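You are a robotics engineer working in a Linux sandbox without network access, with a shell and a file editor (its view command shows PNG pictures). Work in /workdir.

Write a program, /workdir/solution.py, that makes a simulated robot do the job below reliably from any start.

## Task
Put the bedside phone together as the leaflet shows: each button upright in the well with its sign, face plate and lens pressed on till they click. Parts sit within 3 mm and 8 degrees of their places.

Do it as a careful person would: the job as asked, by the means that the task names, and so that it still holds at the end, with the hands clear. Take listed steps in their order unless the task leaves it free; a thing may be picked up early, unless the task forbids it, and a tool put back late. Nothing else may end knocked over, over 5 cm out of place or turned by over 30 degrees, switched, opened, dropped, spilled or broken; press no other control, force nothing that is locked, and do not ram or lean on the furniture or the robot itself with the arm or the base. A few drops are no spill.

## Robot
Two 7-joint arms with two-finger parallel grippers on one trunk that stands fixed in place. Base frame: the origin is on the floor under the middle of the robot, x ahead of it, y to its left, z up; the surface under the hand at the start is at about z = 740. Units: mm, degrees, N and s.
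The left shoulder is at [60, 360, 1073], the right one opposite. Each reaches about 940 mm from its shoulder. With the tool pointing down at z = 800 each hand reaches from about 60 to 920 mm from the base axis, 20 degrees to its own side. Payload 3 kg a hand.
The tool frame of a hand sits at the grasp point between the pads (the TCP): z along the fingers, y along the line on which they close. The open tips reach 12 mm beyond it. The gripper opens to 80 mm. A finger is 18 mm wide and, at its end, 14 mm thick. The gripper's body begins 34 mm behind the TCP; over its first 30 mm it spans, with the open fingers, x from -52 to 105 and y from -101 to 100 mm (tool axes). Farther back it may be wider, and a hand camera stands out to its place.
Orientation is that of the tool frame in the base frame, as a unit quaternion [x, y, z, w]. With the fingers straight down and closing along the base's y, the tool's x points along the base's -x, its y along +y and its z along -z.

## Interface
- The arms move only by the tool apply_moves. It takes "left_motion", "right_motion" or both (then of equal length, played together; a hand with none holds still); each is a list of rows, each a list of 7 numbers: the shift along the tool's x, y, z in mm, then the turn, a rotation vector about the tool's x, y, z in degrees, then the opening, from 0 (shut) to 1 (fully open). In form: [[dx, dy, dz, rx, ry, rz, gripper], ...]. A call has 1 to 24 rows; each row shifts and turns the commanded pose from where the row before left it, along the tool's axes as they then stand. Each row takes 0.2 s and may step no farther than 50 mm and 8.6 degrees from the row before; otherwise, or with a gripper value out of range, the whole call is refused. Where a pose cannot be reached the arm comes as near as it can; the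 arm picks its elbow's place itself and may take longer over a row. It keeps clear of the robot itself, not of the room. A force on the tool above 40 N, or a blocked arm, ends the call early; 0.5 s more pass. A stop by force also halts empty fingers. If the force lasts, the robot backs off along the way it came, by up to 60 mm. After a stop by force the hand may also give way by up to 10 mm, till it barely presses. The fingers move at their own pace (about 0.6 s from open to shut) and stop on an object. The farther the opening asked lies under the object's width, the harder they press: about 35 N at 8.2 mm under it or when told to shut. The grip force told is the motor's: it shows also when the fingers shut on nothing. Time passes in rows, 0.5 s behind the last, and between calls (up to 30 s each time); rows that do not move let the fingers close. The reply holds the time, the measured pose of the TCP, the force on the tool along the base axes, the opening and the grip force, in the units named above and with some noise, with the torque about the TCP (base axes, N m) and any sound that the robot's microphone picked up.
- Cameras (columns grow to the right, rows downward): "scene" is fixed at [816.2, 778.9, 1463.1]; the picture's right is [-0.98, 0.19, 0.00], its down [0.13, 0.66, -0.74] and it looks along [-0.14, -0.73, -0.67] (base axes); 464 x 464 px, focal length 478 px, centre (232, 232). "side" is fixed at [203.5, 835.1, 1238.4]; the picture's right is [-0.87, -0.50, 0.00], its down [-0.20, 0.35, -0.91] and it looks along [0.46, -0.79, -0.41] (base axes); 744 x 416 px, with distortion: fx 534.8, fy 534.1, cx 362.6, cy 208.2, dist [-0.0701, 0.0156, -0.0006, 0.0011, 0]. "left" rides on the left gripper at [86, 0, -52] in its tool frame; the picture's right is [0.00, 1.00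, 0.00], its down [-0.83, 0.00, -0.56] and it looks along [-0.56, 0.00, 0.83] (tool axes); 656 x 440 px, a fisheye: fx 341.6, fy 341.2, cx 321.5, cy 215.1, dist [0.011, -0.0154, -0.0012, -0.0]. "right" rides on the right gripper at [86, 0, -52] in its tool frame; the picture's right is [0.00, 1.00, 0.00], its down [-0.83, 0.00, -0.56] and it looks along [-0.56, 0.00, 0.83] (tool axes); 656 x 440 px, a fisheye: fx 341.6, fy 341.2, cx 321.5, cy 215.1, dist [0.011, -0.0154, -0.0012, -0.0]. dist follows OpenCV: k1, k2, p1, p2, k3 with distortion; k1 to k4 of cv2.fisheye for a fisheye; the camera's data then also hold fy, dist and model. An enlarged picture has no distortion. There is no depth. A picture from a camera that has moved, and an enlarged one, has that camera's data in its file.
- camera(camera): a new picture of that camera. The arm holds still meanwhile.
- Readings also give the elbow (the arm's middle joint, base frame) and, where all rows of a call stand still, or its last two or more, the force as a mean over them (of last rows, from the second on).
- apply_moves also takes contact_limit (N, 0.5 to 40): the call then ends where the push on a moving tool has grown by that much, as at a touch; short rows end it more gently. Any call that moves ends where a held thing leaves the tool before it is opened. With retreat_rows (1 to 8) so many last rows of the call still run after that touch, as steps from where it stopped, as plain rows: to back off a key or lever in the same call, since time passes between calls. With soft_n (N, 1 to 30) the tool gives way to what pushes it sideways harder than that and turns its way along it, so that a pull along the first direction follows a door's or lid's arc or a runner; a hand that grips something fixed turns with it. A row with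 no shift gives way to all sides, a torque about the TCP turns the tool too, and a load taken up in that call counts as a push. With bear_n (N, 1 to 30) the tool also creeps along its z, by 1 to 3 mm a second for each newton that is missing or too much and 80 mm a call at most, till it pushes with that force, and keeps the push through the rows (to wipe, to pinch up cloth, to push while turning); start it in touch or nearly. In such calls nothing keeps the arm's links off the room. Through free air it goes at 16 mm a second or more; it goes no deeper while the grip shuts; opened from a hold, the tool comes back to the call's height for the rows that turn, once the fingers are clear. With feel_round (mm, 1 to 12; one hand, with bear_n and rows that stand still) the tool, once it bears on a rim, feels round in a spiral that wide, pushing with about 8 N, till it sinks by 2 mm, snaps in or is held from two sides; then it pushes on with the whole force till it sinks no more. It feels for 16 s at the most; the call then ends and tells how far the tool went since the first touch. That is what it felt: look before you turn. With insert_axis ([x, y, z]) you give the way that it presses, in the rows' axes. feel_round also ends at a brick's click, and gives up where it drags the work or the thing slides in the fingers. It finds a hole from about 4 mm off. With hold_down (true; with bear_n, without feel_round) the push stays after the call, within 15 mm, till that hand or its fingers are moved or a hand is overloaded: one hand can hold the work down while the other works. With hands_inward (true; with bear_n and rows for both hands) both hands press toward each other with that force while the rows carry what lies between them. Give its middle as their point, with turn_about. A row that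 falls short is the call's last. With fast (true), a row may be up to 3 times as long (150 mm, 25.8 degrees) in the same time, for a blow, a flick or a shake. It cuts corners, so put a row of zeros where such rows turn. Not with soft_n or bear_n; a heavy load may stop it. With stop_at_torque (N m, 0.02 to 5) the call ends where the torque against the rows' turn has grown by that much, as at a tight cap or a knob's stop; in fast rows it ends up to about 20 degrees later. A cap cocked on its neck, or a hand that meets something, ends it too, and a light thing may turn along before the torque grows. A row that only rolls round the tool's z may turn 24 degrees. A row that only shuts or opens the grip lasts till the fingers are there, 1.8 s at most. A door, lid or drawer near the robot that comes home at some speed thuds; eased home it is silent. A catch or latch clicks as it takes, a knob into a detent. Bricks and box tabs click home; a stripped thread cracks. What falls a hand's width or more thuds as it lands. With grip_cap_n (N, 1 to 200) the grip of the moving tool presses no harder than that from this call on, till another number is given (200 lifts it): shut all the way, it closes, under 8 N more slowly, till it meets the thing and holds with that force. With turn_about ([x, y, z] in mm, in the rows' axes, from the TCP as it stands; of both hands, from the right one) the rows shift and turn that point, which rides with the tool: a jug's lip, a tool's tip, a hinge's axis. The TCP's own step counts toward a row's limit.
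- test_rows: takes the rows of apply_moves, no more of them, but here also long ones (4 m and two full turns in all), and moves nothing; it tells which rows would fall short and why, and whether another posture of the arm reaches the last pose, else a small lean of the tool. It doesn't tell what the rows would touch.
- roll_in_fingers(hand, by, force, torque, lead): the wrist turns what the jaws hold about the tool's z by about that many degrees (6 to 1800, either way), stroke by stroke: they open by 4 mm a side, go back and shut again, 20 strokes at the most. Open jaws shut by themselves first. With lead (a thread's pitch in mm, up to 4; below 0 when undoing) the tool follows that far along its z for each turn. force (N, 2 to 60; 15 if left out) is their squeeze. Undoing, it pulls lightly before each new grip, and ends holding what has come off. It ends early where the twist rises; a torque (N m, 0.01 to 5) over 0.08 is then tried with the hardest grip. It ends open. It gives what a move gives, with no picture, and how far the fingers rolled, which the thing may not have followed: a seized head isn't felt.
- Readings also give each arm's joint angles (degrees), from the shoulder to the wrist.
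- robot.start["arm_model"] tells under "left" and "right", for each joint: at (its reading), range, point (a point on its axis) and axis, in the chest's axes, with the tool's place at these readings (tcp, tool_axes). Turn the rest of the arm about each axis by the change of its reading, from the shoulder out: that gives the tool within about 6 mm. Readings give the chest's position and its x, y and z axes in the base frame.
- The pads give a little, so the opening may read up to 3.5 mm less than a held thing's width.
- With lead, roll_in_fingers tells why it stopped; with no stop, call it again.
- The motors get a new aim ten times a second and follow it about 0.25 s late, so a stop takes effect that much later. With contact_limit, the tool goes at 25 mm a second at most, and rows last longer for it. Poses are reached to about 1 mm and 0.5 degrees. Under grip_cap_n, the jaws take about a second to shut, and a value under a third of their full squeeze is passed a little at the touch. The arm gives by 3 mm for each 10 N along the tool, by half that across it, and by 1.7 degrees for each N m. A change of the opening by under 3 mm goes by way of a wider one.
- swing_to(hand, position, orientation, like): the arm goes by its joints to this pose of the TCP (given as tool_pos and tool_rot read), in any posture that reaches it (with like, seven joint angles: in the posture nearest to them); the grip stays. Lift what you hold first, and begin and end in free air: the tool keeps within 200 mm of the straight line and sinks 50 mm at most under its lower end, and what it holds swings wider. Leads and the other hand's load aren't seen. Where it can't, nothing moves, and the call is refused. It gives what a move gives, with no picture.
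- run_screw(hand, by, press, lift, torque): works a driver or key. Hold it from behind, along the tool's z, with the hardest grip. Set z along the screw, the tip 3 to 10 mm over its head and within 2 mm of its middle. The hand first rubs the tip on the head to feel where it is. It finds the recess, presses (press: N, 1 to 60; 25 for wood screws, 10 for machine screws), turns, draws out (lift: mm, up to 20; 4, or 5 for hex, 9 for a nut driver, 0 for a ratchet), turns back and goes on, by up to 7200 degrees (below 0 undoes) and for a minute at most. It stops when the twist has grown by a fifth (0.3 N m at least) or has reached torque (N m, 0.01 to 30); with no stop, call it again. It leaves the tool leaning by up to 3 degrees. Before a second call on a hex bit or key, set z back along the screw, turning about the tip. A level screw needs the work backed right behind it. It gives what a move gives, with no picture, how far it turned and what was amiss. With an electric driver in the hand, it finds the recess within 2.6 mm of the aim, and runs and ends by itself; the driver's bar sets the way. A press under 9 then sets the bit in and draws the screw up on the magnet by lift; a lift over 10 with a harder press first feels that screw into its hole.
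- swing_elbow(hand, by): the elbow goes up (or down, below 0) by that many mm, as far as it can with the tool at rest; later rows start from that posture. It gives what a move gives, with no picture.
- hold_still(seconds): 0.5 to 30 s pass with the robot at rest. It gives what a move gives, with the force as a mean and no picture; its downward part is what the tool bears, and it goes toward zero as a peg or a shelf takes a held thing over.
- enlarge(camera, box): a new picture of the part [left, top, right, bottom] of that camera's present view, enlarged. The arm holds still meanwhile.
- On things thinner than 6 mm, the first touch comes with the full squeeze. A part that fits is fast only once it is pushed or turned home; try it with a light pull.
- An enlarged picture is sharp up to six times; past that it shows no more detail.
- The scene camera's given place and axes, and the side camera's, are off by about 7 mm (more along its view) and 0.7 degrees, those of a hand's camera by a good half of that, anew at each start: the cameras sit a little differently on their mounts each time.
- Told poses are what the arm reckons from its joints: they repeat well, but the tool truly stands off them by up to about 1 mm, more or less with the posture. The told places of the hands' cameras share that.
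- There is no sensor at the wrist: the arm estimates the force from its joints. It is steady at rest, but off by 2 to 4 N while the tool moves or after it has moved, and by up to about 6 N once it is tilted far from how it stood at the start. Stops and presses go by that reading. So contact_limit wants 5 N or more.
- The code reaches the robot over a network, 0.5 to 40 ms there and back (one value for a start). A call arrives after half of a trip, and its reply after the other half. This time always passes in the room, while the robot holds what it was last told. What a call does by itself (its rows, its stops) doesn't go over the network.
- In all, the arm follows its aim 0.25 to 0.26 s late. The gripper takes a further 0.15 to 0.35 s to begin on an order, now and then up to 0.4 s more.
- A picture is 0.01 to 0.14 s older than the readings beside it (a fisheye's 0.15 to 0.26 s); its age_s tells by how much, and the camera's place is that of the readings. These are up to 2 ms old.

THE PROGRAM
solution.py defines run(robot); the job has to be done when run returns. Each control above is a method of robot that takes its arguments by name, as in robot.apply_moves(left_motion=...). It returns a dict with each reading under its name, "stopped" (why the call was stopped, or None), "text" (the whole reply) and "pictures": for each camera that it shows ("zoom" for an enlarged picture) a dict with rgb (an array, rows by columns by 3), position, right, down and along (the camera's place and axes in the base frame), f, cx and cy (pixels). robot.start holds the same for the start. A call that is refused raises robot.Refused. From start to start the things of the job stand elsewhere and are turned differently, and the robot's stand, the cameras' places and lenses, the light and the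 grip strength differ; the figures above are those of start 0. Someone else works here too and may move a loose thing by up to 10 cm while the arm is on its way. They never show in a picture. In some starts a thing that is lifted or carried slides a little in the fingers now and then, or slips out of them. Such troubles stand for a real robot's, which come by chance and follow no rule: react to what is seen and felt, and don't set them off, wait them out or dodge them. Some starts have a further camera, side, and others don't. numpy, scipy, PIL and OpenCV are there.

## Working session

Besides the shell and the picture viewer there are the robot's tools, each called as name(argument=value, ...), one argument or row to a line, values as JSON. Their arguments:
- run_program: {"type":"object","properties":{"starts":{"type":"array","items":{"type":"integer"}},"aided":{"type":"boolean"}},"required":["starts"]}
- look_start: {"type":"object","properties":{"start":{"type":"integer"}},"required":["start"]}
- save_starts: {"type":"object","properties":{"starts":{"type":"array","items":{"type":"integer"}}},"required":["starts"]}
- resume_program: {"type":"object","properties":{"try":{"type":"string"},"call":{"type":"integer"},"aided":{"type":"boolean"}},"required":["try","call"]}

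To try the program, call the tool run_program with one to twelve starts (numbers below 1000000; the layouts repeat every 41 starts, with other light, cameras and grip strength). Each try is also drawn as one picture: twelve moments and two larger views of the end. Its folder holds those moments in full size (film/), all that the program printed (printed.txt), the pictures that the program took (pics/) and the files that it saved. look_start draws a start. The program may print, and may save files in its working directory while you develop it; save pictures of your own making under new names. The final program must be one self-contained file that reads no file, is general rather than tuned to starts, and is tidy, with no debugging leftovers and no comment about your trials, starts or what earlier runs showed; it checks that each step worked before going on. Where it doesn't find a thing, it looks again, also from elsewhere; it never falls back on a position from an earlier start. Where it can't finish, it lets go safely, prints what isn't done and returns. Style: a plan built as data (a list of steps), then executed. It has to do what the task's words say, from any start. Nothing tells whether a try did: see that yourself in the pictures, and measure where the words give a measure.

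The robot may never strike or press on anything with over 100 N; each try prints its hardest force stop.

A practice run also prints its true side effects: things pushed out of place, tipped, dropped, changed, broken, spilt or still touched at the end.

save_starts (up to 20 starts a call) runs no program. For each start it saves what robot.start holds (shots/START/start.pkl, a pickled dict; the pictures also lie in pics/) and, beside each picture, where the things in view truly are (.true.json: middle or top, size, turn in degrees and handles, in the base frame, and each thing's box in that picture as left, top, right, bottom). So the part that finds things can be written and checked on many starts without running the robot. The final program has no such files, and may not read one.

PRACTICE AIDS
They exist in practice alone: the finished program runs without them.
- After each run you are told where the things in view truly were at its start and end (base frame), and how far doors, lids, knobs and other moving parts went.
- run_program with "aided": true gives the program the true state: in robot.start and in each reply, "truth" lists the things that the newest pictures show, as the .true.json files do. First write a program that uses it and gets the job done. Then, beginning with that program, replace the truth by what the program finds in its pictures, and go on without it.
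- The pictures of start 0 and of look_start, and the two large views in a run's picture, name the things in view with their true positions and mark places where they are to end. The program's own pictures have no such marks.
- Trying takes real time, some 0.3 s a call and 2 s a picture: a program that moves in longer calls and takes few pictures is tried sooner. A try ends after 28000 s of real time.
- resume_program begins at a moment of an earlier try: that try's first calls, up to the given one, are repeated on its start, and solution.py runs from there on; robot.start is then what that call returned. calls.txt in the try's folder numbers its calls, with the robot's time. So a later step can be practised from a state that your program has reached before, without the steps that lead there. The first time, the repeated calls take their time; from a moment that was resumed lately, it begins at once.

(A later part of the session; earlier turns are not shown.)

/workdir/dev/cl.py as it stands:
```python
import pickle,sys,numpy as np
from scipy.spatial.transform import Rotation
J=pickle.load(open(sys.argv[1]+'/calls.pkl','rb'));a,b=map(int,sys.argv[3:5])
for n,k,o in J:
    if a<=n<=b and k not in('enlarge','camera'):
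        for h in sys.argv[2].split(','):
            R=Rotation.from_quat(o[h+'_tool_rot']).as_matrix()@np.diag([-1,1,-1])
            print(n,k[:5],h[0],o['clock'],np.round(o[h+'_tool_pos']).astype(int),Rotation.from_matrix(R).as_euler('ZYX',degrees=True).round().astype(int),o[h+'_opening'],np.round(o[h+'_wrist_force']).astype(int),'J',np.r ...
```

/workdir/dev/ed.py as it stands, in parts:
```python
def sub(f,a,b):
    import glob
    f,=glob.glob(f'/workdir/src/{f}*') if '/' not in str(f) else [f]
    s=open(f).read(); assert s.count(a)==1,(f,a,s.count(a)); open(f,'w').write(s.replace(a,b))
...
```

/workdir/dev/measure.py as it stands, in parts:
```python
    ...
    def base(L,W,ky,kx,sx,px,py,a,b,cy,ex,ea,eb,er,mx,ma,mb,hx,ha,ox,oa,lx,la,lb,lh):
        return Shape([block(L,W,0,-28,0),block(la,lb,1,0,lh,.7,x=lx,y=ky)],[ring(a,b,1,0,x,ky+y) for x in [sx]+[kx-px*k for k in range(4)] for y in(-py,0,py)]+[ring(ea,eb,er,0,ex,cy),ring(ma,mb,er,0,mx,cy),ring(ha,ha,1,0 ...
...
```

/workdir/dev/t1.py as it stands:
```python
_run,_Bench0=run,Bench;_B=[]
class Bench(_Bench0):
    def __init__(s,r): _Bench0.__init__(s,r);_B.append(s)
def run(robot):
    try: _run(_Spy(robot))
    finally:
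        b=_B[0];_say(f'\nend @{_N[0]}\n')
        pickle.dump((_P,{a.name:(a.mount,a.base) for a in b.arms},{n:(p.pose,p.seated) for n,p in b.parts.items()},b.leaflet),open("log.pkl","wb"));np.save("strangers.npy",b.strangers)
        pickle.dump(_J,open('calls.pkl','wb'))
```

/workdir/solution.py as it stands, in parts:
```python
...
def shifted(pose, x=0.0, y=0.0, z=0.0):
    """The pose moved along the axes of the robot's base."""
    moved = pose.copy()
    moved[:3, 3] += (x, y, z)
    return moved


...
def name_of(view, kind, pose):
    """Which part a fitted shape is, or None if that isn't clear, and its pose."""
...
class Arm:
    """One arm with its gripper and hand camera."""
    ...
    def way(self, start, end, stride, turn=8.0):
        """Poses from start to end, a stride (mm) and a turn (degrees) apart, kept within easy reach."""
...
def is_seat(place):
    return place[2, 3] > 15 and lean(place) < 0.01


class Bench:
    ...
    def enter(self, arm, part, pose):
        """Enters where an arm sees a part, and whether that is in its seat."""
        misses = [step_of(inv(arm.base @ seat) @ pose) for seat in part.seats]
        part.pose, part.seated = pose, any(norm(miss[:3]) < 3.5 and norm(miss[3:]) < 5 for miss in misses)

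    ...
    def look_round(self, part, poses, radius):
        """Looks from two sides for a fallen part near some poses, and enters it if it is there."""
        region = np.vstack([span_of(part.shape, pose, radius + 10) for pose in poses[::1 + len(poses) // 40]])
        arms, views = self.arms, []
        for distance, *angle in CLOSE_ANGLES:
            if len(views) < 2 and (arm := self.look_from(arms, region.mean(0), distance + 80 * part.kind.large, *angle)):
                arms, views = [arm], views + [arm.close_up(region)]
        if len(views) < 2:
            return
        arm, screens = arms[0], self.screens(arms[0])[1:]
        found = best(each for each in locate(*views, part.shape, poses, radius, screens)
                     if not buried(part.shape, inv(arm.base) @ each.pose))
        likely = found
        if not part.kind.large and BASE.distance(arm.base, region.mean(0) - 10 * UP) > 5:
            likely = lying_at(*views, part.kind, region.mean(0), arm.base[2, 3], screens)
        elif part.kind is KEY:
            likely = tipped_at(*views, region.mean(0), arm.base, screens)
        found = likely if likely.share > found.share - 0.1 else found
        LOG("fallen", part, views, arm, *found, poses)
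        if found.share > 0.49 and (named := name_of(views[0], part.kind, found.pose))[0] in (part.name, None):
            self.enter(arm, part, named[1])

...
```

View /workdir/pics/a.png

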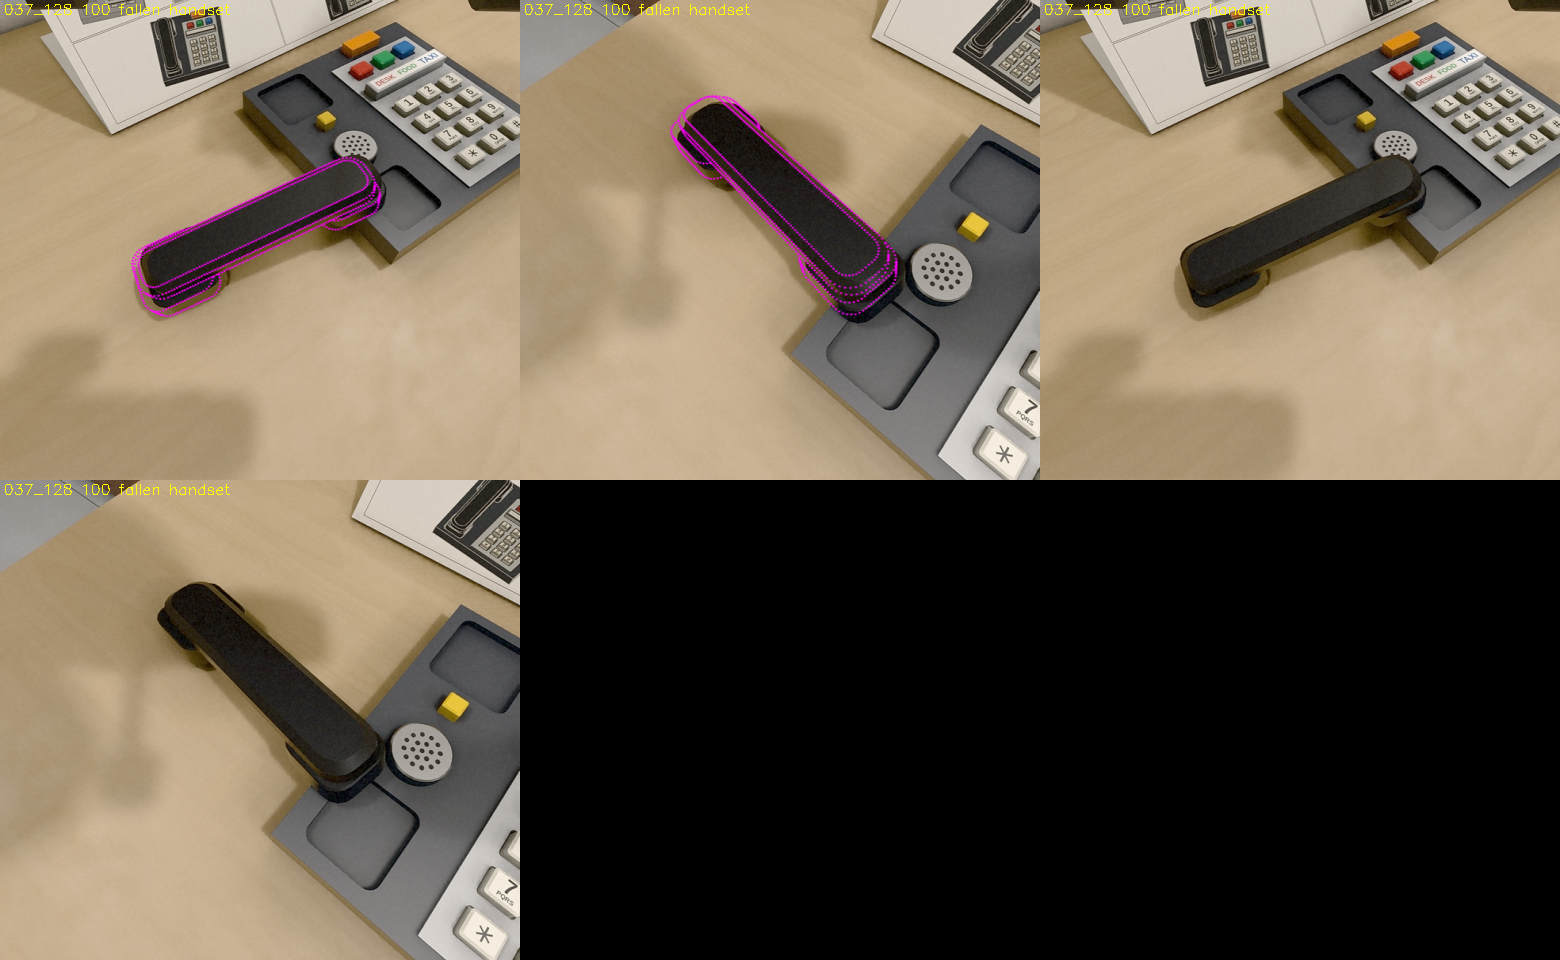

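```bash
cd /workdir; python dev/cl.py runs/037_start134 right 185 192; sed -n 370,385p runs/037_start128/calls.txt | cut -c1-200; python dev/cl.py runs/037_start128 left 372 380
```

```text
185 apply r 338.9 [ 884 -165  812] [ 57 -28 -12] 28.1 [0 0 1] J [ 15  66  -3  63  29  25 -64] E [ 372 -280 1129]
187 apply r 340.3 [ 896 -157  789] [ 57 -28 -12] 28.1 [-1  3  0] J [ 15  73  -4  53  28  28 -61] E [ 376 -279 1087]
188 apply r 342.6 [ 908 -150  765] [ 58 -29 -12] 28.1 [-1  0  1] J [ 15  85  -5  34  25  33 -56] E [ 373 -284 1018]
189 apply r 343.7 [ 908 -150  766] [ 58 -29 -12] 14.2 [0 1 1] J [ 15  85  -5  33  25  34 -56] E [ 373 -284 1017]
190 apply r 344.6 [ 909 -150  775] [ 57 -29 -12] 13.7 [-1  1  0] J [ 15  83  -5  36  25  33 -56] E [ 375 -283 1031]
191 apply r 347.1 [ 907 -150  782] [ 57 -29 -12] 13.7 [0 0 1] J [ 15  80  -4  41  25  32 -57] E [ 376 -281 1049]
192 apply r 349.2 [ 908 -151  772] [ 57 -29 -12] 13.7 [0 1 2] J [ 15  82  -4  38  24  32 -57] E [ 375 -283 1034]
370 663.9 s apply_moves
371 663.9 s enlarge
372 666.6 s apply_moves
373 666.6 s enlarge
374 668.2 s apply_moves
375 670.5 s apply_moves
376 672.0 s apply_moves
377 677.2 s apply_moves
378 678.7 s apply_moves
379 681.0 s apply_moves
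380 685.8 s apply_moves
381 685.8 s enlarge
382 688.6 s apply_moves
383 688.6 s enlarge
384 691.0 s enlarge
385 693.1 s apply_moves
372 apply l 666.6 [700 350 823] [-23   0   0] 50.1 [0 1 1] J [ -2  36   3 106  -3  38 -20] E [ 311  364 1282]
374 apply l 668.2 [702 347 796] [-23   0   0] 50.1 [-1  2  0] J [ -1  39   3 105  -3  36 -20] E [ 323  363 1266]
375 apply l 670.5 [702 347 768] [-23   0   0] 50.1 [-1  1  0] J [ -1  42   2 104  -3  33 -20] E [ 334  362 1251]
376 apply l 672.0 [702 347 768] [-23   0   0] 37.8 [-2  0  3] J [ -1  42   2 104  -3  33 -19] E [ 334  362 1251]
377 apply l 677.2 [764 131 842] [-152    0    0] 0.0 [-1  0  0] J [  -1   54   27   76  -26   56 -121] E [ 359  329 1200]
378 apply l 678.7 [764 133 842] [-151    0    0] 46.5 [0 0 1] J [  -1   54   27   76  -26   56 -121] E [ 359  329 1200]
379 apply l 681.0 [764 134 907] [-151    0    0] 46.5 [ 1  0 -1] J [  -2   48   28   76  -24   62 -122] E [ 346  332 1229]
380 apply l 685.8 [740  28 999] [0 2 0] 80.1 [0 3 0] J [23 45  6 61 -3 75 28] E [ 318  244 1236]
```

```bash
cd /workdir; grep -h -E "^(handset|face plate)" -H runs/0[23]*/log.txt | grep fallen | sed -E 's/^runs\/([^/]*)\/log.txt:(handset|face plate)/\1 \2/' | python -c "
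import sys,re
for l in sys.stdin: print(l.split(' @')[0], re.findall(r'fallen#\d+ \S+ ?[-\d ]*\]? ?(?:lean \d+)?',l))
"; grep -l "fallen" runs/03[4-6]*/log.txt | head -20; cat dev/t8.py dev/mkr.py
```

```text
023_start41 face plate ['fallen#224 0.64[-9 68 39] lean 0']
023_start41 face plate ['fallen#226 0.55[-141 -229 24] lean 21']
023_start41 face plate ['fallen#228 0.60[-138 -226 24] lean 21']
023_start41 face plate ['fallen#230 0.61[-145 -228 24] lean 21']
023_start41 face plate ['fallen#232 0.58[-147 -228 27] lean 13']
023_start41 face plate ['fallen#234 0.56[-144 -216 24] lean 21']
023_start41 face plate ['fallen#236 0.54[-147 -228 28] lean 13']
023_start41 face plate ['fallen#238 0.63[-148 -221 29] lean 15']
023_start41 face plate ['fallen#240 0.62[-145 -214 25] lean 21']
023_start41 face plate ['fallen#242 0.56[-149 -226 28] lean 13']
023_start41 face plate ['fallen#244 0.44[-148 -218 24] lean 21', 'fallen#245 0.57[-148 -218 24] lean 21']
023_start41 face plate ['fallen#255 0.65[-6 -36 49] lean 7']
023_start41 handset ['fallen#272 0.58[-5 -37 49] lean 7']
023_start41 face plate ['fallen#279 0.34[-6 -52 30] lean 2', 'fallen#281 0.31[20 -33 23] lean 11', 'fallen#283 0.30[-26 -52 30] lean 2']
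023_start41 face plate ['fallen#289 0.25[14 -50 35] lean 2', 'fallen#291 0.29[15 -52 30] lean 0', 'fallen#293 0.37[22 -42 18] lean 6']
023_start55 face plate ['fallen#244 0.69[-11 70 48] lean 6']
023_start55 face plate ['fallen#246 0.59[-143 -302 22] lean 16']
023_start55 face plate ['fallen#248 0.77[-145 -303 21] lean 15']
023_start55 face plate ['fallen#250 0.69[-146 -305 20] lean 8']
023_start55 face plate ['fallen#252 0.72[-146 -297 20] lean 14']
023_start55 face plate ['fallen#254 0.63[-145 -298 20] lean 14']
023_start55 face plate ['fallen#256 0.74[-145 -298 20] lean 14']
023_start55 face plate ['fallen#263 0.58[-7 -37 55] lean 11']
023_start55 handset ['fallen#324 0.54[-6 -35 53] lean 10']
025_start42 face plate ['fallen#91 0.75[11 93 38] lean 0']
028_start22 handset ['fallen#94 0.14[67 298 59] lean 19', 'fallen#95 0.15[69 295 52] lean 19', 'fallen#96 0.14[54 266 55] lean 23']
033_start33 handset ['fallen#95 0.18[-60 249 64] lean 22', 'fallen#96 0.19[-45 274 55] lean 25', 'fallen#97 0.19[-64 253 73] lean 3']
037_start128 handset ['fallen#100 0.45[-34 175 36] lean 10', 'fallen#101 0.42[-34 175 37] lean 10', 'fallen#102 0.44[-34 175 37] lean 10']
_put=put;_D=[]
def put(bench,part,grip,held,place):
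    arm=grip.arm
    if part.name!='handset' or not grip.width or len(_D)>1: 
        if part.name=='handset' and lean(part.pose)>60: _D.extend([1,1])
        return _put(bench,part,grip,held,place)
    _D.append(1);r=np.random.default_rng(int(abs(sum(arm.robot.start['left_tool_pos']))*10)+len(_D))
    spot=carry(bench.base,(r.uniform(-90,-30),230,0));y0=r.uniform(0,360)
    c=[frame(spot,y0+y,0,roll) for y in range(0,360,30) for roll in(-95,95)]
    c=[shifted(h,z=spot[2]+8-bottom(HAND_BODY,h)) for h in c]
    out=unit((spot-arm.shoulder)*(1,1,0))
    c=[frame(spot+UP*100,y0+y,0,roll) for y in range(0,360,30) for roll in(-62,62)]
    c=[h for h in c if EASEL.distance(bench.leaflet,carry(h,HAND_POINTS)).min()>15]
    hand=min(c,key=arm.strain)
    if np.isinf(arm.strain(hand)): LOG('NODROP');return _put(bench,part,grip,held,place)
    hand=shifted(hand,z=spot[2]+6-bottom(HAND_BODY,hand))
    bench.travel(arm,hand,carry(held,part.shape.corners));tr=arm.trail
    LOG('DROP',carry(inv(arm.base)@hand@held,part.shape.middle))
    arm.set_grip(80);arm.move((hand@frame((0,0,60)),20));arm.set_grip(0);arm.trail=tr
    raise Setback('TEST DROP')
# builds a resume test: python dev/mkr.py RUN PART 'extra code'
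import sys,glob,pickle,base64,numpy as np
run,name=sys.argv[1:3];extra=sys.argv[3] if len(sys.argv)>3 else ''
P,cal,parts,lf=pickle.load(open(run+'/log.pkl','rb'))
last=[e for e in P if e[0]=='pick' and e[1]==name][0][4]
blob=base64.b64encode(pickle.dumps((cal,parts,lf,np.load(run+'/strangers.npy')[::3].astype('f4'),last))).decode()
s=''.join(open(f).read() for f in sorted(glob.glob('src/*.py'))+['dev/w_log.py'])
s+=f'''
import base64
def run(robot):
    st=dict(robot.start);st['pictures']={{c:robot.camera(camera=c)['pictures'][c] for c in('left','right')}}
    st['arm_model']={{c:{{'point':[[60,y,0]]}} for c,y in(('left',360),('right',-360))}};robot.start=st
    b=Bench(robot);cal,parts,b.leaflet,b.strangers,last=pickle.loads(base64.b64decode("{blob}"))
    for a in b.arms: a.mount,a.base=cal[a.name];b.base=a.base
    for k,(p,s) in parts.items(): b.parts[k].pose,b.parts[k].seated=p,s
    part=b.parts[{name!r}];part.pose=last;part.seated=False
    for tile in TILES: b.scan(carry(b.base,(*tile,0)),ANGLES[0],False)
    part.lose(last)
    {extra or "attempt(b,'t',seat_part,part.name)"}
    clear_hands(b)
'''+open('dev/t1.py').read()
open('solution.py','w').write(s)
```

```bash
cd /workdir; cat dev/ed.py; cat dev/t5.py; python - <<'E'
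import sys;sys.path.insert(0,'dev')
from ed import *
sub('50',"if found.share > 0.49 and (named := name_of(views[0], part.kind, found.pose))[0] in (part.name, None):\n            self.enter(arm, part, named[1])",
"""if found.share > (0.38 if part.kind.large else 0.49):
            name, pose = name_of(views[0], part.kind, found.pose)
            if name in (part.name, None):
                self.enter(arm, part, pose)""")
E
cat > dev/t9.py <<'E'
# drops the handset at a random row of its carry, several times
_put=put;_D=[];_ARMED=[None];_R=[]
_ask=Arm.ask
def ask(self,control,**kw):
    if _ARMED[0] is not None and control=='apply_moves':
        key=self.name+'_motion';rows=kw[key]
        if self.grip==0:
            n=_ARMED[0]
            if n<len(rows):
                _ARMED[0]=None
                rows=[list(r) for r in rows[:n+6]]
                for r in rows[n:]: r[6]=0.58
                rows+=[[0]*6+[0.58]]*max(0,min(24-len(rows),n+4-len(rows)))
                _ask(self,control,**{key:rows})
                out=dict(_ask(self,control,**{key:[[0]*7]*2}));out['stopped']='TEST DROP';return out
            _ARMED[0]-=len(rows)
    return _ask(self,control,**kw)
Arm.ask=ask
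def put(bench,part,grip,held,place):
    arm=grip.arm
    if not _R: _R.append(np.random.default_rng(int(abs(sum(arm.robot.start['left_tool_pos']))*10)+SEED))
    if part.name in DROPPED and is_seat(place) and _D.count(part.name)<DROPS:
        _D.append(part.name)
        n=len(arm.way(arm.aim,shifted(arm.base@place,z=30)@inv(held),25))
        _ARMED[0]=int(_R[0].uniform(3+n*.3,5+n))
    try: return _put(bench,part,grip,held,place)
    finally: _ARMED[0]=None
ATTEMPTS=9
PLAN=[s for s in PLAN if 'button' not in s[0] and 'lens' not in s[0] and ('plate' not in s[0] or 'face plate' in DROPPED) and 'check' not in s[0]]
E
(cat src/*.py dev/w_log.py dev/t1.py; echo "SEED=0;DROPS=5;DROPPED=['handset']"; cat dev/t9.py) > solution.py; python -c "import ast;ast.parse(open('solution.py').read())"
```

```text
def sub(f,a,b):
    import glob
    f,=glob.glob(f'/workdir/src/{f}*') if '/' not in str(f) else [f]
    s=open(f).read(); assert s.count(a)==1,(f,a,s.count(a)); open(f,'w').write(s.replace(a,b))
def between(f,a,b,new):
    import glob
    f,=glob.glob(f'/workdir/src/{f}*')
    s=open(f).read();i=s.index(a);j=s.index(b,i+1) if b else len(s);open(f,'w').write(s[:i]+new+s[j:])
_put=put;_F={};_R=[]
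def put(bench,part,grip,held,place):
    arm=grip.arm
    if not _R:
        _R.append(np.random.default_rng(SEED+int(abs(sum(arm.robot.start['left_tool_pos']))*10)));r=_R[0]
        for n in [*r.choice(list(WELLS),3,replace=False),*r.choice(['face plate','lens','sounder','plunger','handset'],2,replace=False)]: _F[str(n)]=1
    r=_R[0]
    if part.name not in _F or not grip.width or not is_seat(place): return _put(bench,part,grip,held,place)
    _F.pop(part.name);entry=part.kind.entry
    goal=shifted(arm.base@place,z=max(entry+10,DECK+17-place[2,3]))@inv(held);load=carry(held,part.shape.corners)
    f=1 if r.random()<.4 else r.uniform(.3,1)
    if f<1:
        W=arm.way(arm.aim,goal,5);hand=W[int(f*len(W))];hand=shifted(hand,z=arm.base[2,3]+54+np.ptp(load)/12-carry(hand,load)[:,2].min())
    else: hand=shifted(goal,*r.normal(0,1.5,2))
    bench.travel(arm,hand,load);tr=arm.trail
    LOG('DROP',f,carry(inv(arm.base)@hand@held,part.shape.middle))
    arm.set_grip(arm.opening+14);arm.move((shifted(hand,z=60),20));arm.set_grip(0);arm.trail=tr
    raise Setback('TEST DROP')
```

run_program(
  starts=[128,1,3,12,14,17,20,22,25,30,33,38],
)

```text
start 128: the program ran to its end; ended at 584 s after 239 calls; force stops 0; side effects: none; picture: runs/038_start128/film.png
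truly, at the start (base frame, mm): one button middle [667.0, -327.0, 751.0], turned 7.0 degrees; two button middle [920.0, -243.0, 751.0], turned -72.0 degrees; three button middle [543.0, -145.0, 751.0], turned -102.0 degrees; four button middle [616.0, -113.0, 751.0], turned 34.0 degrees; five button middle [577.0, 130.0, 751.0], turned 29.0 degrees; six button middle [644.0, -260.0, 751.0], turned 32.0 degrees; seven button middle [704.0, -453.0, 751.0], turned -160.0 degrees; eight button middle [779.0, -251.0, 751.0], turned 70.0 degrees; nine button middle [790.0, -162.0, 751.0], turned -65.0 degrees; star button middle [670.0, -124.0, 751.0], turned -141.0 degrees; zero button middle [608.0, -336.0, 751.0], turned -33.0 degrees; hash button middle [609.0, -209.0, 751.0], turned 49.0 degrees; red service button middle [552.0, -62.0, 751.0], turned -77.0 degrees; green service button middle [848.0, -153.0, 751.0], turned 156.0 degrees; blue service button middle [828.0, -273.0, 751.0], turned -106.0 degrees; hook plunger middle [573.0, 266.0, 752.0], turned -25.0 degrees
truly, at the end (base frame, mm): one button middle [667.0, -327.0, 751.0], turned 7.0 degrees; two button middle [920.0, -243.0, 751.0], turned -72.0 degrees; three button middle [543.0, -145.0, 751.0], turned -102.0 degrees; four button middle [616.0, -113.0, 751.0], turned 34.0 degrees; five button middle [577.0, 130.0, 751.0], turned 29.0 degrees; six button middle [644.0, -260.0, 751.0], turned 32.0 degrees; seven button middle [704.0, -453.0, 751.0], turned -160.0 degrees; eight button middle [779.0, -251.0, 751.0], turned 70.0 degrees; nine button middle [790.0, -162.0, 751.0], turned -65.0 degrees; star button middle [670.0, -124.0, 751.0], turned -141.0 degrees; zero button middle [608.0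, -336.0, 751.0], turned -33.0 degrees; hash button middle [609.0, -209.0, 751.0], turned 49.0 degrees; red service button middle [552.0, -62.0, 751.0], turned -77.0 degrees; green service button middle [848.0, -153.0, 751.0], turned 156.0 degrees; blue service button middle [828.0, -273.0, 751.0], turned -106.0 degrees; hook plunger middle [800.0, 84.0, 770.0], turned 180.0 degrees
lay the handset in its cradle: TEST DROP
lay the handset in its cradle: TEST DROP
lay the handset in its cradle: TEST DROP
lay the handset in its cradle: TEST DROP
lay the handset in its cradle: TEST DROP
lay the handset in its cradle: something is in its way
lay the handset in its cradle: something is in its way
lay the handset in its cradle: it isn't where it was
lay the handset in its cradle: something is in its way
not done: lay the handset in its cradle

start 1: the program ran to its end; ended at 418 s after 199 calls; force stops 0; side effects: none; picture: runs/038_start1/film.png
truly, at the start (base frame, mm): one button middle [523.0, -199.0, 751.0], turned 26.0 degrees; two button middle [616.0, -290.0, 751.0], turned -46.0 degrees; three button middle [815.0, -274.0, 751.0], turned 54.0 degrees; four button middle [510.0, -111.0, 751.0], turned 74.0 degrees; five button middle [583.0, -80.0, 751.0], turned 161.0 degrees; six button middle [495.0, -256.0, 751.0], turned 53.0 degrees; seven button middle [466.0, -207.0, 751.0], turned -148.0 degrees; eight button middle [452.0, -41.0, 751.0], turned 153.0 degrees; nine button middle [670.0, -237.0, 751.0], turned 16.0 degrees; star button middle [664.0, -183.0, 751.0], turned -11.0 degrees; zero button middle [425.0, -101.0, 751.0], turned 50.0 degrees; hash button middle [431.0, -252.0, 751.0], turned -136.0 degrees; red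 service button middle [445.0, 171.0, 751.0], turned -7.0 degrees; green service button middle [648.0, -125.0, 751.0], turned -59.0 degrees; blue service button middle [564.0, -293.0, 751.0], turned -123.0 degrees; hook plunger middle [488.0, 178.0, 752.0], turned 161.0 degrees
truly, at the end (base frame, mm): one button middle [523.0, -199.0, 751.0], turned 26.0 degrees; two button middle [616.0, -290.0, 751.0], turned -46.0 degrees; three button middle [815.0, -274.0, 751.0], turned 54.0 degrees; four button middle [510.0, -111.0, 751.0], turned 74.0 degrees; five button middle [583.0, -80.0, 751.0], turned 161.0 degrees; six button middle [495.0, -256.0, 751.0], turned 53.0 degrees; seven button middle [466.0, -207.0, 751.0], turned -148.0 degrees; eight button middle [452.0, -41.0, 751.0], turned 153.0 degrees; nine button middle [670.0, -237.0, 751.0], turned 16.0 degrees; star button middle [664.0, -183.0, 751.0], turned -11.0 degrees; zero button middle [425.0, -101.0, 751.0], turned 50.0 degrees; hash button middle [431.0, -252.0, 751.0], turned -136.0 degrees; red service button middle [445.0, 171.0, 751.0], turned -7.0 degrees; green service button middle [648.0, -125.0, 751.0], turned -59.0 degrees; blue service button middle [564.0, -293.0, 751.0], turned -123.0 degrees; hook plunger middle [649.0, 134.0, 770.0], turned -180.0 degrees
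lay the handset in its cradle: TEST DROP
lay the handset in its cradle: TEST DROP
lay the handset in its cradle: TEST DROP
lay the handset in its cradle: it wasn't found
not done: lay the handset in its cradle

start 3: the program ran to its end; ended at 436 s after 202 calls; force stops 0; side effects: none; picture: runs/038_start3/film.png
truly, at the start (base frame, mm): one button middle [575.0, -206.0, 751.0], turned 124.0 degrees; two button middle [740.0, -47.0, 751.0], turned -169.0 degrees; three button middle [723.0, -127.0, 751.0], turned 104.0 degrees; four button middle [876.0, -130.0, 751.0], turned -33.0 degrees; five button middle [501.0, 156.0, 751.0], turned -163.0 degrees; six button middle [563.0, 118.0, 751.0], turned -79.0 degrees; seven button middle [638.0, -67.0, 751.0], turned 162.0 degrees; eight button middle [673.0, -266.0, 751.0], turned 80.0 degrees; nine button middle [517.0, 226.0, 751.0], turned 72.0 degrees; star button middle [755.0, -225.0, 751.0], turned 40.0 degrees; zero button middle [543.0, -309.0, 751.0], turned 13.0 degrees; hash button middle [503.0, -66.0, 751.0], turned -164.0 degrees; red service button middle [560.0, -120.0, 751.0], turned -16.0 degrees; green service button middle [579.0, 47.0, 751.0], turned -41.0 degrees; blue service button middle [678.0, -190.0, 751.0], turned 123.0 degrees; hook plunger middle [559.0, 157.0, 752.0], turned -29.0 degrees
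truly, at the end (base frame, mm): one button middle [575.0, -206.0, 751.0], turned 124.0 degrees; two button middle [740.0, -47.0, 751.0], turned -169.0 degrees; three button middle [723.0, -127.0, 751.0], turned 104.0 degrees; four button middle [876.0, -130.0, 751.0], turned -33.0 degrees; five button middle [501.0, 156.0, 751.0], turned -163.0 degrees; six button middle [563.0, 118.0, 751.0], turned -79.0 degrees; seven button middle [638.0, -67.0, 751.0], turned 162.0 degrees; eight button middle [673.0, -266.0, 751.0], turned 80.0 degrees; nine button middle [517.0, 226.0, 751.0], turned 72.0 degrees; star button middle [755.0, -225.0, 751.0], turned 40.0 degrees; zero button middle [543.0, -309.0, 751.0], turned 13.0 degrees; hash button middle [503.0, -66.0, 751.0], turned -164.0 degrees; red service button middle [560.0, -120.0, 751.0], turned -16.0 degrees; green service button middle [579.0, 47.0, 751.0], turned -41.0 degrees; blue service button middle [678.0, -190.0, 751.0], turned 123.0 degrees; hook plunger middle [750.0, 184.0, 770.0], turned 0.0 degrees
lay the handset in its cradle: TEST DROP
lay the handset in its cradle: TEST DROP
lay the handset in its cradle: it wasn't found
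not done: lay the handset in its cradle

start 12: the program ran to its end; ended at 446 s after 207 calls; force stops 0; side effects: none; picture: runs/038_start12/film.png
truly, at the start (base frame, mm): one button middle [508.0, -4.0, 751.0], turned -90.0 degrees; two button middle [695.0, -193.0, 751.0], turned 18.0 degrees; three button middle [534.0, -202.0, 751.0], turned -166.0 degrees; four button middle [453.0, -281.0, 751.0], turned 53.0 degrees; five button middle [730.0, -432.0, 751.0], turned -180.0 degrees; six button middle [612.0, -330.0, 751.0], turned 50.0 degrees; seven button middle [605.0, -279.0, 751.0], turned 104.0 degrees; eight button middle [751.0, -263.0, 751.0], turned -79.0 degrees; nine button middle [750.0, -339.0, 751.0], turned -34.0 degrees; star button middle [652.0, -225.0, 751.0], turned 19.0 degrees; zero button middle [485.0, 37.0, 751.0], turned 62.0 degrees; hash button middle [525.0, -160.0, 751.0], turned -114.0 degrees; red service button middle [543.0, -481.0, 751.0], turned 90.0 degrees; green service button middle [517.0, -61.0, 751.0], turned -124.0 degrees; blue service button middle [580.0, -424.0, 751.0], turned -11.0 degrees; hook plunger middle [590.0, -199.0, 752.0], turned -19.0 degrees
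truly, at the end (base frame, mm): one button middle [508.0, -4.0, 751.0], turned -90.0 degrees; two button middle [695.0, -193.0, 751.0], turned 18.0 degrees; three button middle [534.0, -202.0, 751.0], turned -166.0 degrees; four button middle [453.0, -281.0, 751.0], turned 53.0 degrees; five button middle [730.0, -432.0, 751.0], turned -180.0 degrees; six button middle [612.0, -330.0, 751.0], turned 50.0 degrees; seven button middle [605.0, -279.0, 751.0], turned 104.0 degrees; eight button middle [751.0, -263.0, 751.0], turned -79.0 degrees; nine button middle [750.0, -339.0, 751.0], turned -34.0 degrees; star button middle [652.0, -225.0, 751.0], turned 19.0 degrees; zero button middle [485.0, 37.0, 751.0], turned 62.0 degrees; hash button middle [525.0, -160.0, 751.0], turned -114.0 degrees; red service button middle [543.0, -481.0, 751.0], turned 90.0 degrees; green service button middle [517.0, -61.0, 751.0], turned -124.0 degrees; blue service button middle [580.0, -424.0, 751.0], turned -11.0 degrees; hook plunger middle [701.0, 33.0, 770.0], turned -90.0 degrees
lay the handset in its cradle: TEST DROP
lay the handset in its cradle: TEST DROP
lay the handset in its cradle: it wasn't found
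not done: lay the handset in its cradle

start 14: the program ran to its end; ended at 2614 s after 686 calls; force stops 0; side effects: none; picture: runs/038_start14/film.png
truly, at the start (base frame, mm): one button middle [464.0, -9.0, 751.0], turned -127.0 degrees; two button middle [554.0, -279.0, 751.0], turned -146.0 degrees; three button middle [510.0, -98.0, 751.0], turned 47.0 degrees; four button middle [607.0, -368.0, 751.0], turned -160.0 degrees; five button middle [447.0, 232.0, 751.0], turned 23.0 degrees; six button middle [519.0, 297.0, 751.0], turned 120.0 degrees; seven button middle [465.0, -279.0, 751.0], turned 91.0 degrees; eight button middle [512.0, 59.0, 751.0], turned -101.0 degrees; nine button middle [592.0, -86.0, 751.0], turned 29.0 degrees; star button middle [470.0, -182.0, 751.0], turned 63.0 degrees; zero button middle [639.0, -148.0, 751.0], turned -19.0 degrees; hash button middle [600.0, -247.0, 751.0], turned -154.0 degrees; red service button middle [540.0, -199.0, 751.0], turned -18.0 degrees; green service button middle [717.0, -212.0, 751.0], turned 19.0 degrees; blue service button middle [447.0, -329.0, 751.0], turned -62.0 degrees; hook plunger middle [671.0, -80.0, 752.0], turned 15.0 degrees
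truly, at the end (base frame, mm): one button middle [464.0, -9.0, 751.0], turned -127.0 degrees; two button middle [554.0, -279.0, 751.0], turned -146.0 degrees; three button middle [510.0, -98.0, 751.0], turned 47.0 degrees; four button middle [607.0, -368.0, 751.0], turned -160.0 degrees; five button middle [447.0, 232.0, 751.0], turned 23.0 degrees; six button middle [519.0, 297.0, 751.0], turned 120.0 degrees; seven button middle [465.0, -279.0, 751.0], turned 91.0 degrees; eight button middle [512.0, 59.0, 751.0], turned -101.0 degrees; nine button middle [592.0, -86.0, 751.0], turned 29.0 degrees; star button middle [470.0, -182.0, 751.0], turned 63.0 degrees; zero button middle [639.0, -148.0, 751.0], turned -19.0 degrees; hash button middle [600.0, -247.0, 751.0], turned -154.0 degrees; red service button middle [540.0, -199.0, 751.0], turned -18.0 degrees; green service button middle [717.0, -212.0, 751.0], turned 19.0 degrees; blue service button middle [447.0, -329.0, 751.0], turned -62.0 degrees; hook plunger middle [700.0, 135.0, 770.0], turned 0.0 degrees
lay the handset in its cradle: TEST DROP
lay the handset in its cradle: no hand can pick it up
lay the handset in its cradle: no hand can pick it up
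lay the handset in its cradle: TEST DROP
lay the handset in its cradle: no hand can take it to its place
lay the handset in its cradle: no hand can take it to its place
lay the handset in its cradle: no hand can take it to its place
lay the handset in its cradle: no hand can take it to its place
lay the handset in its cradle: no hand can take it to its place
not done: lay the handset in its cradle

start 17: the program ran to its end; ended at 695 s after 336 calls; force stops 1, the hardest at 40 N; side effects: none; picture: runs/038_start17/film.png
truly, at the start (base frame, mm): one button middle [502.0, 4.0, 751.0], turned 162.0 degrees; two button middle [628.0, -133.0, 751.0], turned -17.0 degrees; three button middle [505.0, -145.0, 751.0], turned -103.0 degrees; four button middle [647.0, -446.0, 751.0], turned -67.0 degrees; five button middle [550.0, -218.0, 751.0], turned -9.0 degrees; six button middle [690.0, -140.0, 751.0], turned -30.0 degrees; seven button middle [763.0, -296.0, 751.0], turned 98.0 degrees; eight button middle [685.0, -191.0, 751.0], turned -104.0 degrees; nine button middle [582.0, -161.0, 751.0], turned -152.0 degrees; star button middle [570.0, -7.0, 751.0], turned 178.0 degrees; zero button middle [829.0, -125.0, 751.0], turned -131.0 degrees; hash button middle [805.0, -246.0, 751.0], turned 134.0 degrees; red service button middle [819.0, -328.0, 751.0], turned 144.0 degrees; green service button middle [755.0, -176.0, 751.0], turned -138.0 degrees; blue service button middle [590.0, -346.0, 751.0], turned 142.0 degrees; hook plunger middle [649.0, -221.0, 752.0], turned 14.0 degrees
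truly, at the end (base frame, mm): one button middle [502.0, 4.0, 751.0], turned 162.0 degrees; two button middle [628.0, -133.0, 751.0], turned -17.0 degrees; three button middle [505.0, -145.0, 751.0], turned -103.0 degrees; four button middle [647.0, -446.0, 751.0], turned -67.0 degrees; five button middle [550.0, -218.0, 751.0], turned -9.0 degrees; six button middle [690.0, -140.0, 751.0], turned -30.0 degrees; seven button middle [763.0, -296.0, 751.0], turned 98.0 degrees; eight button middle [685.0, -191.0, 751.0], turned -104.0 degrees; nine button middle [582.0, -161.0, 751.0], turned -152.0 degrees; star button middle [570.0, -7.0, 751.0], turned 178.0 degrees; zero button middle [829.0, -125.0, 751.0], turned -131.0 degrees; hash button middle [805.0, -246.0, 751.0], turned 134.0 degrees; red service button middle [819.0, -328.0, 751.0], turned 144.0 degrees; green service button middle [755.0, -176.0, 751.0], turned -138.0 degrees; blue service button middle [590.0, -346.0, 751.0], turned 142.0 degrees; hook plunger middle [749.0, 84.0, 770.0], turned -180.0 degrees
lay the handset in its cradle: TEST DROP
lay the handset in its cradle: TEST DROP
lay the handset in its cradle: TEST DROP
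lay the handset in its cradle: TEST DROP
lay the handset in its cradle: TEST DROP
lay the handset in its cradle: it isn't where it was
lay the handset in its cradle: it isn't where it was
lay the handset in its cradle: it isn't where it was
lay the handset in its cradle: it isn't where it was
not done: lay the handset in its cradle

start 20: the program ran to its end; ended at 467 s after 204 calls; force stops 0; side effects: none; picture: runs/038_start20/film.png
truly, at the start (base frame, mm): one button middle [290.0, -156.0, 751.0], turned 135.0 degrees; two button middle [390.0, -186.0, 751.0], turned 148.0 degrees; three button middle [387.0, -279.0, 751.0], turned -152.0 degrees; four button middle [312.0, 78.0, 751.0], turned -111.0 degrees; five button middle [650.0, -260.0, 751.0], turned 12.0 degrees; six button middle [464.0, -314.0, 751.0], turned -104.0 degrees; seven button middle [503.0, -119.0, 751.0], turned 123.0 degrees; eight button middle [477.0, -194.0, 751.0], turned 75.0 degrees; nine button middle [262.0, 62.0, 751.0], turned -17.0 degrees; star button middle [248.0, -114.0, 751.0], turned 176.0 degrees; zero button middle [517.0, -261.0, 751.0], turned -138.0 degrees; hash button middle [288.0, -243.0, 751.0], turned 29.0 degrees; red service button middle [430.0, -135.0, 751.0], turned -89.0 degrees; green service button middle [341.0, -309.0, 751.0], turned 148.0 degrees; blue service button middle [561.0, -345.0, 751.0], turned -125.0 degrees; hook plunger middle [302.0, 149.0, 752.0], turned -114.0 degrees
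truly, at the end (base frame, mm): one button middle [290.0, -156.0, 751.0], turned 135.0 degrees; two button middle [390.0, -186.0, 751.0], turned 148.0 degrees; three button middle [387.0, -279.0, 751.0], turned -152.0 degrees; four button middle [312.0, 78.0, 751.0], turned -111.0 degrees; five button middle [650.0, -260.0, 751.0], turned 12.0 degrees; six button middle [464.0, -314.0, 751.0], turned -104.0 degrees; seven button middle [503.0, -119.0, 751.0], turned 123.0 degrees; eight button middle [477.0, -194.0, 751.0], turned 75.0 degrees; nine button middle [262.0, 62.0, 751.0], turned -17.0 degrees; star button middle [248.0, -114.0, 751.0], turned 176.0 degrees; zero button middle [517.0, -261.0, 751.0], turned -138.0 degrees; hash button middle [288.0, -243.0, 751.0], turned 29.0 degrees; red service button middle [430.0, -135.0, 751.0], turned -89.0 degrees; green service button middle [341.0, -309.0, 751.0], turned 148.0 degrees; blue service button middle [561.0, -345.0, 751.0], turned -125.0 degrees; hook plunger middle [500.0, 84.0, 770.0], turned -90.0 degrees
lay the handset in its cradle: stopped in row 9 (left hand): the held thing left the tool; the commanded pose is now the measured one
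lay the handset in its cradle: TEST DROP
lay the handset in its cradle: it wasn't found
not done: lay the handset in its cradle

start 22: the program ran to its end; ended at 344 s after 163 calls; force stops 1, the hardest at 40 N; side effects: none; picture: runs/038_start22/film.png
truly, at the start (base frame, mm): one button middle [528.0, -261.0, 751.0], turned 13.0 degrees; two button middle [668.0, -130.0, 751.0], turned -49.0 degrees; three button middle [776.0, -191.0, 751.0], turned 138.0 degrees; four button middle [711.0, -68.0, 751.0], turned -114.0 degrees; five button middle [488.0, -38.0, 751.0], turned -162.0 degrees; six button middle [451.0, 21.0, 751.0], turned -94.0 degrees; seven button middle [559.0, -349.0, 751.0], turned 93.0 degrees; eight button middle [689.0, -344.0, 751.0], turned -20.0 degrees; nine button middle [831.0, -313.0, 751.0], turned 63.0 degrees; star button middle [529.0, -222.0, 751.0], turned 20.0 degrees; zero button middle [582.0, -218.0, 751.0], turned 127.0 degrees; hash button middle [483.0, -127.0, 751.0], turned 68.0 degrees; red service button middle [757.0, -97.0, 751.0], turned -12.0 degrees; green service button middle [482.0, 272.0, 751.0], turned 11.0 degrees; blue service button middle [538.0, -5.0, 751.0], turned 93.0 degrees; hook plunger middle [796.0, 193.0, 752.0], turned -104.0 degrees
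truly, at the end (base frame, mm): one button middle [528.0, -261.0, 751.0], turned 13.0 degrees; two button middle [668.0, -130.0, 751.0], turned -49.0 degrees; three button middle [776.0, -191.0, 751.0], turned 138.0 degrees; four button middle [711.0, -68.0, 751.0], turned -114.0 degrees; five button middle [488.0, -38.0, 751.0], turned -162.0 degrees; six button middle [451.0, 21.0, 751.0], turned -94.0 degrees; seven button middle [559.0, -349.0, 751.0], turned 93.0 degrees; eight button middle [689.0, -344.0, 751.0], turned -20.0 degrees; nine button middle [831.0, -313.0, 751.0], turned 63.0 degrees; star button middle [529.0, -222.0, 751.0], turned 20.0 degrees; zero button middle [582.0, -218.0, 751.0], turned 127.0 degrees; hash button middle [483.0, -127.0, 751.0], turned 68.0 degrees; red service button middle [757.0, -97.0, 751.0], turned -12.0 degrees; green service button middle [482.0, 272.0, 751.0], turned 11.0 degrees; blue service button middle [538.0, -5.0, 751.0], turned 93.0 degrees; hook plunger middle [700.0, 134.0, 770.0], turned -90.0 degrees
lay the handset in its cradle: TEST DROP
lay the handset in its cradle: it wasn't found
not done: lay the handset in its cradle

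start 25: the program ran to its end; ended at 718 s after 318 calls; force stops 0; side effects: none; picture: runs/038_start25/film.png
truly, at the start (base frame, mm): one button middle [613.0, -16.0, 751.0], turned 30.0 degrees; two button middle [722.0, 18.0, 751.0], turned -42.0 degrees; three button middle [630.0, -91.0, 751.0], turned 72.0 degrees; four button middle [542.0, 173.0, 751.0], turned -119.0 degrees; five button middle [648.0, -237.0, 751.0], turned -4.0 degrees; six button middle [596.0, -258.0, 751.0], turned -157.0 degrees; seven button middle [768.0, -242.0, 751.0], turned 143.0 degrees; eight button middle [542.0, 106.0, 751.0], turned -51.0 degrees; nine button middle [835.0, -159.0, 751.0], turned -59.0 degrees; star button middle [718.0, -285.0, 751.0], turned 80.0 degrees; zero button middle [643.0, -155.0, 751.0], turned 22.0 degrees; hash button middle [592.0, -215.0, 751.0], turned -67.0 degrees; red service button middle [565.0, -125.0, 751.0], turned 7.0 degrees; green service button middle [524.0, 286.0, 751.0], turned 111.0 degrees; blue service button middle [811.0, 27.0, 751.0], turned 87.0 degrees; hook plunger middle [550.0, 45.0, 752.0], turned -15.0 degrees
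truly, at the end (base frame, mm): one button middle [613.0, -16.0, 751.0], turned 30.0 degrees; two button middle [760.0, -32.0, 751.0], turned -49.0 degrees; three button middle [630.0, -91.0, 751.0], turned 72.0 degrees; four button middle [542.0, 173.0, 751.0], turned -119.0 degrees; five button middle [648.0, -237.0, 751.0], turned -4.0 degrees; six button middle [596.0, -258.0, 751.0], turned -157.0 degrees; seven button middle [768.0, -242.0, 751.0], turned 143.0 degrees; eight button middle [542.0, 106.0, 751.0], turned -51.0 degrees; nine button middle [835.0, -159.0, 751.0], turned -59.0 degrees; star button middle [718.0, -285.0, 751.0], turned 80.0 degrees; zero button middle [643.0, -155.0, 751.0], turned 22.0 degrees; hash button middle [592.0, -215.0, 751.0], turned -67.0 degrees; red service button middle [565.0, -125.0, 751.0], turned 7.0 degrees; green service button middle [524.0, 286.0, 751.0], turned 111.0 degrees; blue service button middle [811.0, 27.0, 751.0], turned 87.0 degrees; hook plunger middle [749.0, 235.0, 770.0], turned -89.0 degrees
lay the handset in its cradle: TEST DROP
lay the handset in its cradle: it isn't where it was
lay the handset in its cradle: TEST DROP
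lay the handset in its cradle: TEST DROP
lay the handset in its cradle: TEST DROP
lay the handset in its cradle: it isn't where it was
lay the handset in its cradle: it wasn't found
not done: lay the handset in its cradle

start 30: the program ran to its end; ended at 724 s after 260 calls; force stops 0; side effects: none; picture: runs/038_start30/film.png
truly, at the start (base frame, mm): one button middle [578.0, -148.0, 751.0], turned 150.0 degrees; two button middle [552.0, -25.0, 751.0], turned 62.0 degrees; three button middle [766.0, -238.0, 751.0], turned -94.0 degrees; four button middle [581.0, 77.0, 751.0], turned -152.0 degrees; five button middle [685.0, -113.0, 751.0], turned 101.0 degrees; six button middle [707.0, -363.0, 751.0], turned -109.0 degrees; seven button middle [625.0, -224.0, 751.0], turned 38.0 degrees; eight button middle [840.0, -73.0, 751.0], turned 19.0 degrees; nine button middle [696.0, -278.0, 751.0], turned 50.0 degrees; star button middle [755.0, -289.0, 751.0], turned 155.0 degrees; zero button middle [627.0, -79.0, 751.0], turned 35.0 degrees; hash button middle [722.0, -189.0, 751.0], turned 75.0 degrees; red service button middle [775.0, -176.0, 751.0], turned 50.0 degrees; green service button middle [743.0, -118.0, 751.0], turned -3.0 degrees; blue service button middle [629.0, 45.0, 751.0], turned 98.0 degrees; hook plunger middle [540.0, 337.0, 752.0], turned 168.0 degrees
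truly, at the end (base frame, mm): one button middle [578.0, -148.0, 751.0], turned 150.0 degrees; two button middle [552.0, -25.0, 751.0], turned 62.0 degrees; three button middle [766.0, -238.0, 751.0], turned -94.0 degrees; four button middle [581.0, 77.0, 751.0], turned -152.0 degrees; five button middle [685.0, -113.0, 751.0], turned 101.0 degrees; six button middle [707.0, -363.0, 751.0], turned -109.0 degrees; seven button middle [625.0, -224.0, 751.0], turned 38.0 degrees; eight button middle [840.0, -73.0, 751.0], turned 19.0 degrees; nine button middle [696.0, -278.0, 751.0], turned 50.0 degrees; star button middle [755.0, -289.0, 751.0], turned 155.0 degrees; zero button middle [627.0, -79.0, 751.0], turned 35.0 degrees; hash button middle [722.0, -189.0, 751.0], turned 75.0 degrees; red service button middle [775.0, -176.0, 751.0], turned 50.0 degrees; green service button middle [743.0, -118.0, 751.0], turned -3.0 degrees; blue service button middle [630.0, 41.0, 751.0], turned 98.0 degrees; hook plunger middle [800.0, 135.0, 770.0], turned 1.0 degrees
lay the handset in its cradle: it isn't where it was
lay the handset in its cradle: TEST DROP
lay the handset in its cradle: TEST DROP
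lay the handset in its cradle: something is in its way
lay the handset in its cradle: something is in its way
lay the handset in its cradle: something is in its way
lay the handset in its cradle: something is in its way
lay the handset in its cradle: something is in its way
lay the handset in its cradle: something is in its way
not done: lay the handset in its cradle

start 33: the program did not end by itself; ended at 334 s after 166 calls; force stops 0; side effects: none; picture: runs/038_start33/film.png
truly, at the start (base frame, mm): one button middle [788.0, -447.0, 751.0], turned 155.0 degrees; two button middle [616.0, -342.0, 751.0], turned 112.0 degrees; three button middle [668.0, -200.0, 751.0], turned 143.0 degrees; four button middle [470.0, -95.0, 751.0], turned 177.0 degrees; five button middle [446.0, -349.0, 751.0], turned 144.0 degrees; six button middle [582.0, -177.0, 751.0], turned 25.0 degrees; seven button middle [695.0, -318.0, 751.0], turned 150.0 degrees; eight button middle [536.0, -233.0, 751.0], turned -169.0 degrees; nine button middle [798.0, -276.0, 751.0], turned -117.0 degrees; star button middle [455.0, -141.0, 751.0], turned -145.0 degrees; zero button middle [521.0, -31.0, 751.0], turned 44.0 degrees; hash button middle [731.0, -202.0, 751.0], turned 117.0 degrees; red service button middle [527.0, -482.0, 751.0], turned -100.0 degrees; green service button middle [738.0, -254.0, 751.0], turned 47.0 degrees; blue service button middle [504.0, -193.0, 751.0], turned 148.0 degrees; hook plunger middle [623.0, -193.0, 752.0], turned 169.0 degrees
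truly, at the end (base frame, mm): one button middle [788.0, -447.0, 751.0], turned 155.0 degrees; two button middle [616.0, -342.0, 751.0], turned 112.0 degrees; three button middle [668.0, -200.0, 751.0], turned 143.0 degrees; four button middle [470.0, -95.0, 751.0], turned 177.0 degrees; five button middle [446.0, -349.0, 751.0], turned 144.0 degrees; six button middle [582.0, -177.0, 751.0], turned 25.0 degrees; seven button middle [695.0, -318.0, 751.0], turned 150.0 degrees; eight button middle [536.0, -233.0, 751.0], turned -169.0 degrees; nine button middle [798.0, -276.0, 751.0], turned -117.0 degrees; star button middle [455.0, -141.0, 751.0], turned -145.0 degrees; zero button middle [521.0, -31.0, 751.0], turned 44.0 degrees; hash button middle [731.0, -202.0, 751.0], turned 117.0 degrees; red service button middle [527.0, -482.0, 751.0], turned -100.0 degrees; green service button middle [738.0, -254.0, 751.0], turned 47.0 degrees; blue service button middle [504.0, -193.0, 751.0], turned 148.0 degrees; hook plunger middle [700.0, 35.0, 770.0], turned 90.0 degrees
lay the handset in its cradle: TEST DROP

start 38: the program ran to its end; ended at 307 s after 179 calls; force stops 0; side effects: none; picture: runs/038_start38/film.png
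truly, at the start (base frame, mm): one button middle [705.0, -130.0, 751.0], turned -9.0 degrees; two button middle [515.0, -110.0, 751.0], turned 167.0 degrees; three button middle [621.0, -318.0, 751.0], turned 126.0 degrees; four button middle [593.0, -240.0, 751.0], turned -55.0 degrees; five button middle [523.0, 65.0, 751.0], turned -98.0 degrees; six button middle [709.0, -225.0, 751.0], turned 156.0 degrees; seven button middle [763.0, -179.0, 751.0], turned -112.0 degrees; eight button middle [509.0, -210.0, 751.0], turned 74.0 degrees; nine button middle [811.0, -304.0, 751.0], turned -166.0 degrees; star button middle [765.0, -273.0, 751.0], turned -155.0 degrees; zero button middle [830.0, -204.0, 751.0], turned 4.0 degrees; hash button middle [543.0, -51.0, 751.0], turned -73.0 degrees; red service button middle [579.0, 30.0, 751.0], turned -117.0 degrees; green service button middle [567.0, -184.0, 751.0], turned -2.0 degrees; blue service button middle [581.0, -342.0, 751.0], turned 80.0 degrees; hook plunger middle [582.0, 108.0, 752.0], turned 81.0 degrees
truly, at the end (base frame, mm): one button middle [705.0, -130.0, 751.0], turned -9.0 degrees; two button middle [515.0, -110.0, 751.0], turned 167.0 degrees; three button middle [621.0, -318.0, 751.0], turned 126.0 degrees; four button middle [593.0, -240.0, 751.0], turned -55.0 degrees; five button middle [523.0, 65.0, 751.0], turned -98.0 degrees; six button middle [709.0, -225.0, 751.0], turned 156.0 degrees; seven button middle [763.0, -179.0, 751.0], turned -112.0 degrees; eight button middle [509.0, -210.0, 751.0], turned 74.0 degrees; nine button middle [811.0, -304.0, 751.0], turned -166.0 degrees; star button middle [765.0, -273.0, 751.0], turned -155.0 degrees; zero button middle [830.0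, -204.0, 751.0], turned 4.0 degrees; hash button middle [543.0, -51.0, 751.0], turned -73.0 degrees; red service button middle [579.0, 30.0, 751.0], turned -117.0 degrees; green service button middle [567.0, -184.0, 751.0], turned -2.0 degrees; blue service button middle [581.0, -342.0, 751.0], turned 80.0 degrees; hook plunger middle [750.0, 85.0, 770.0], turned 90.0 degrees
put the sounder in: stopped in row 8 (left hand): the held thing left the tool; the commanded pose is now the measured one
lay the handset in its cradle: TEST DROP
lay the handset in its cradle: TEST DROP
lay the handset in its cradle: TEST DROP
lay the handset in its cradle: TEST DROP
lay the handset in its cradle: no hand can take it there
lay the handset in its cradle: no hand can take it there
lay the handset in its cradle: no hand can take it there
lay the handset in its cradle: no hand can take it there
lay the handset in its cradle: no hand can take it there
not done: lay the handset in its cradle
```

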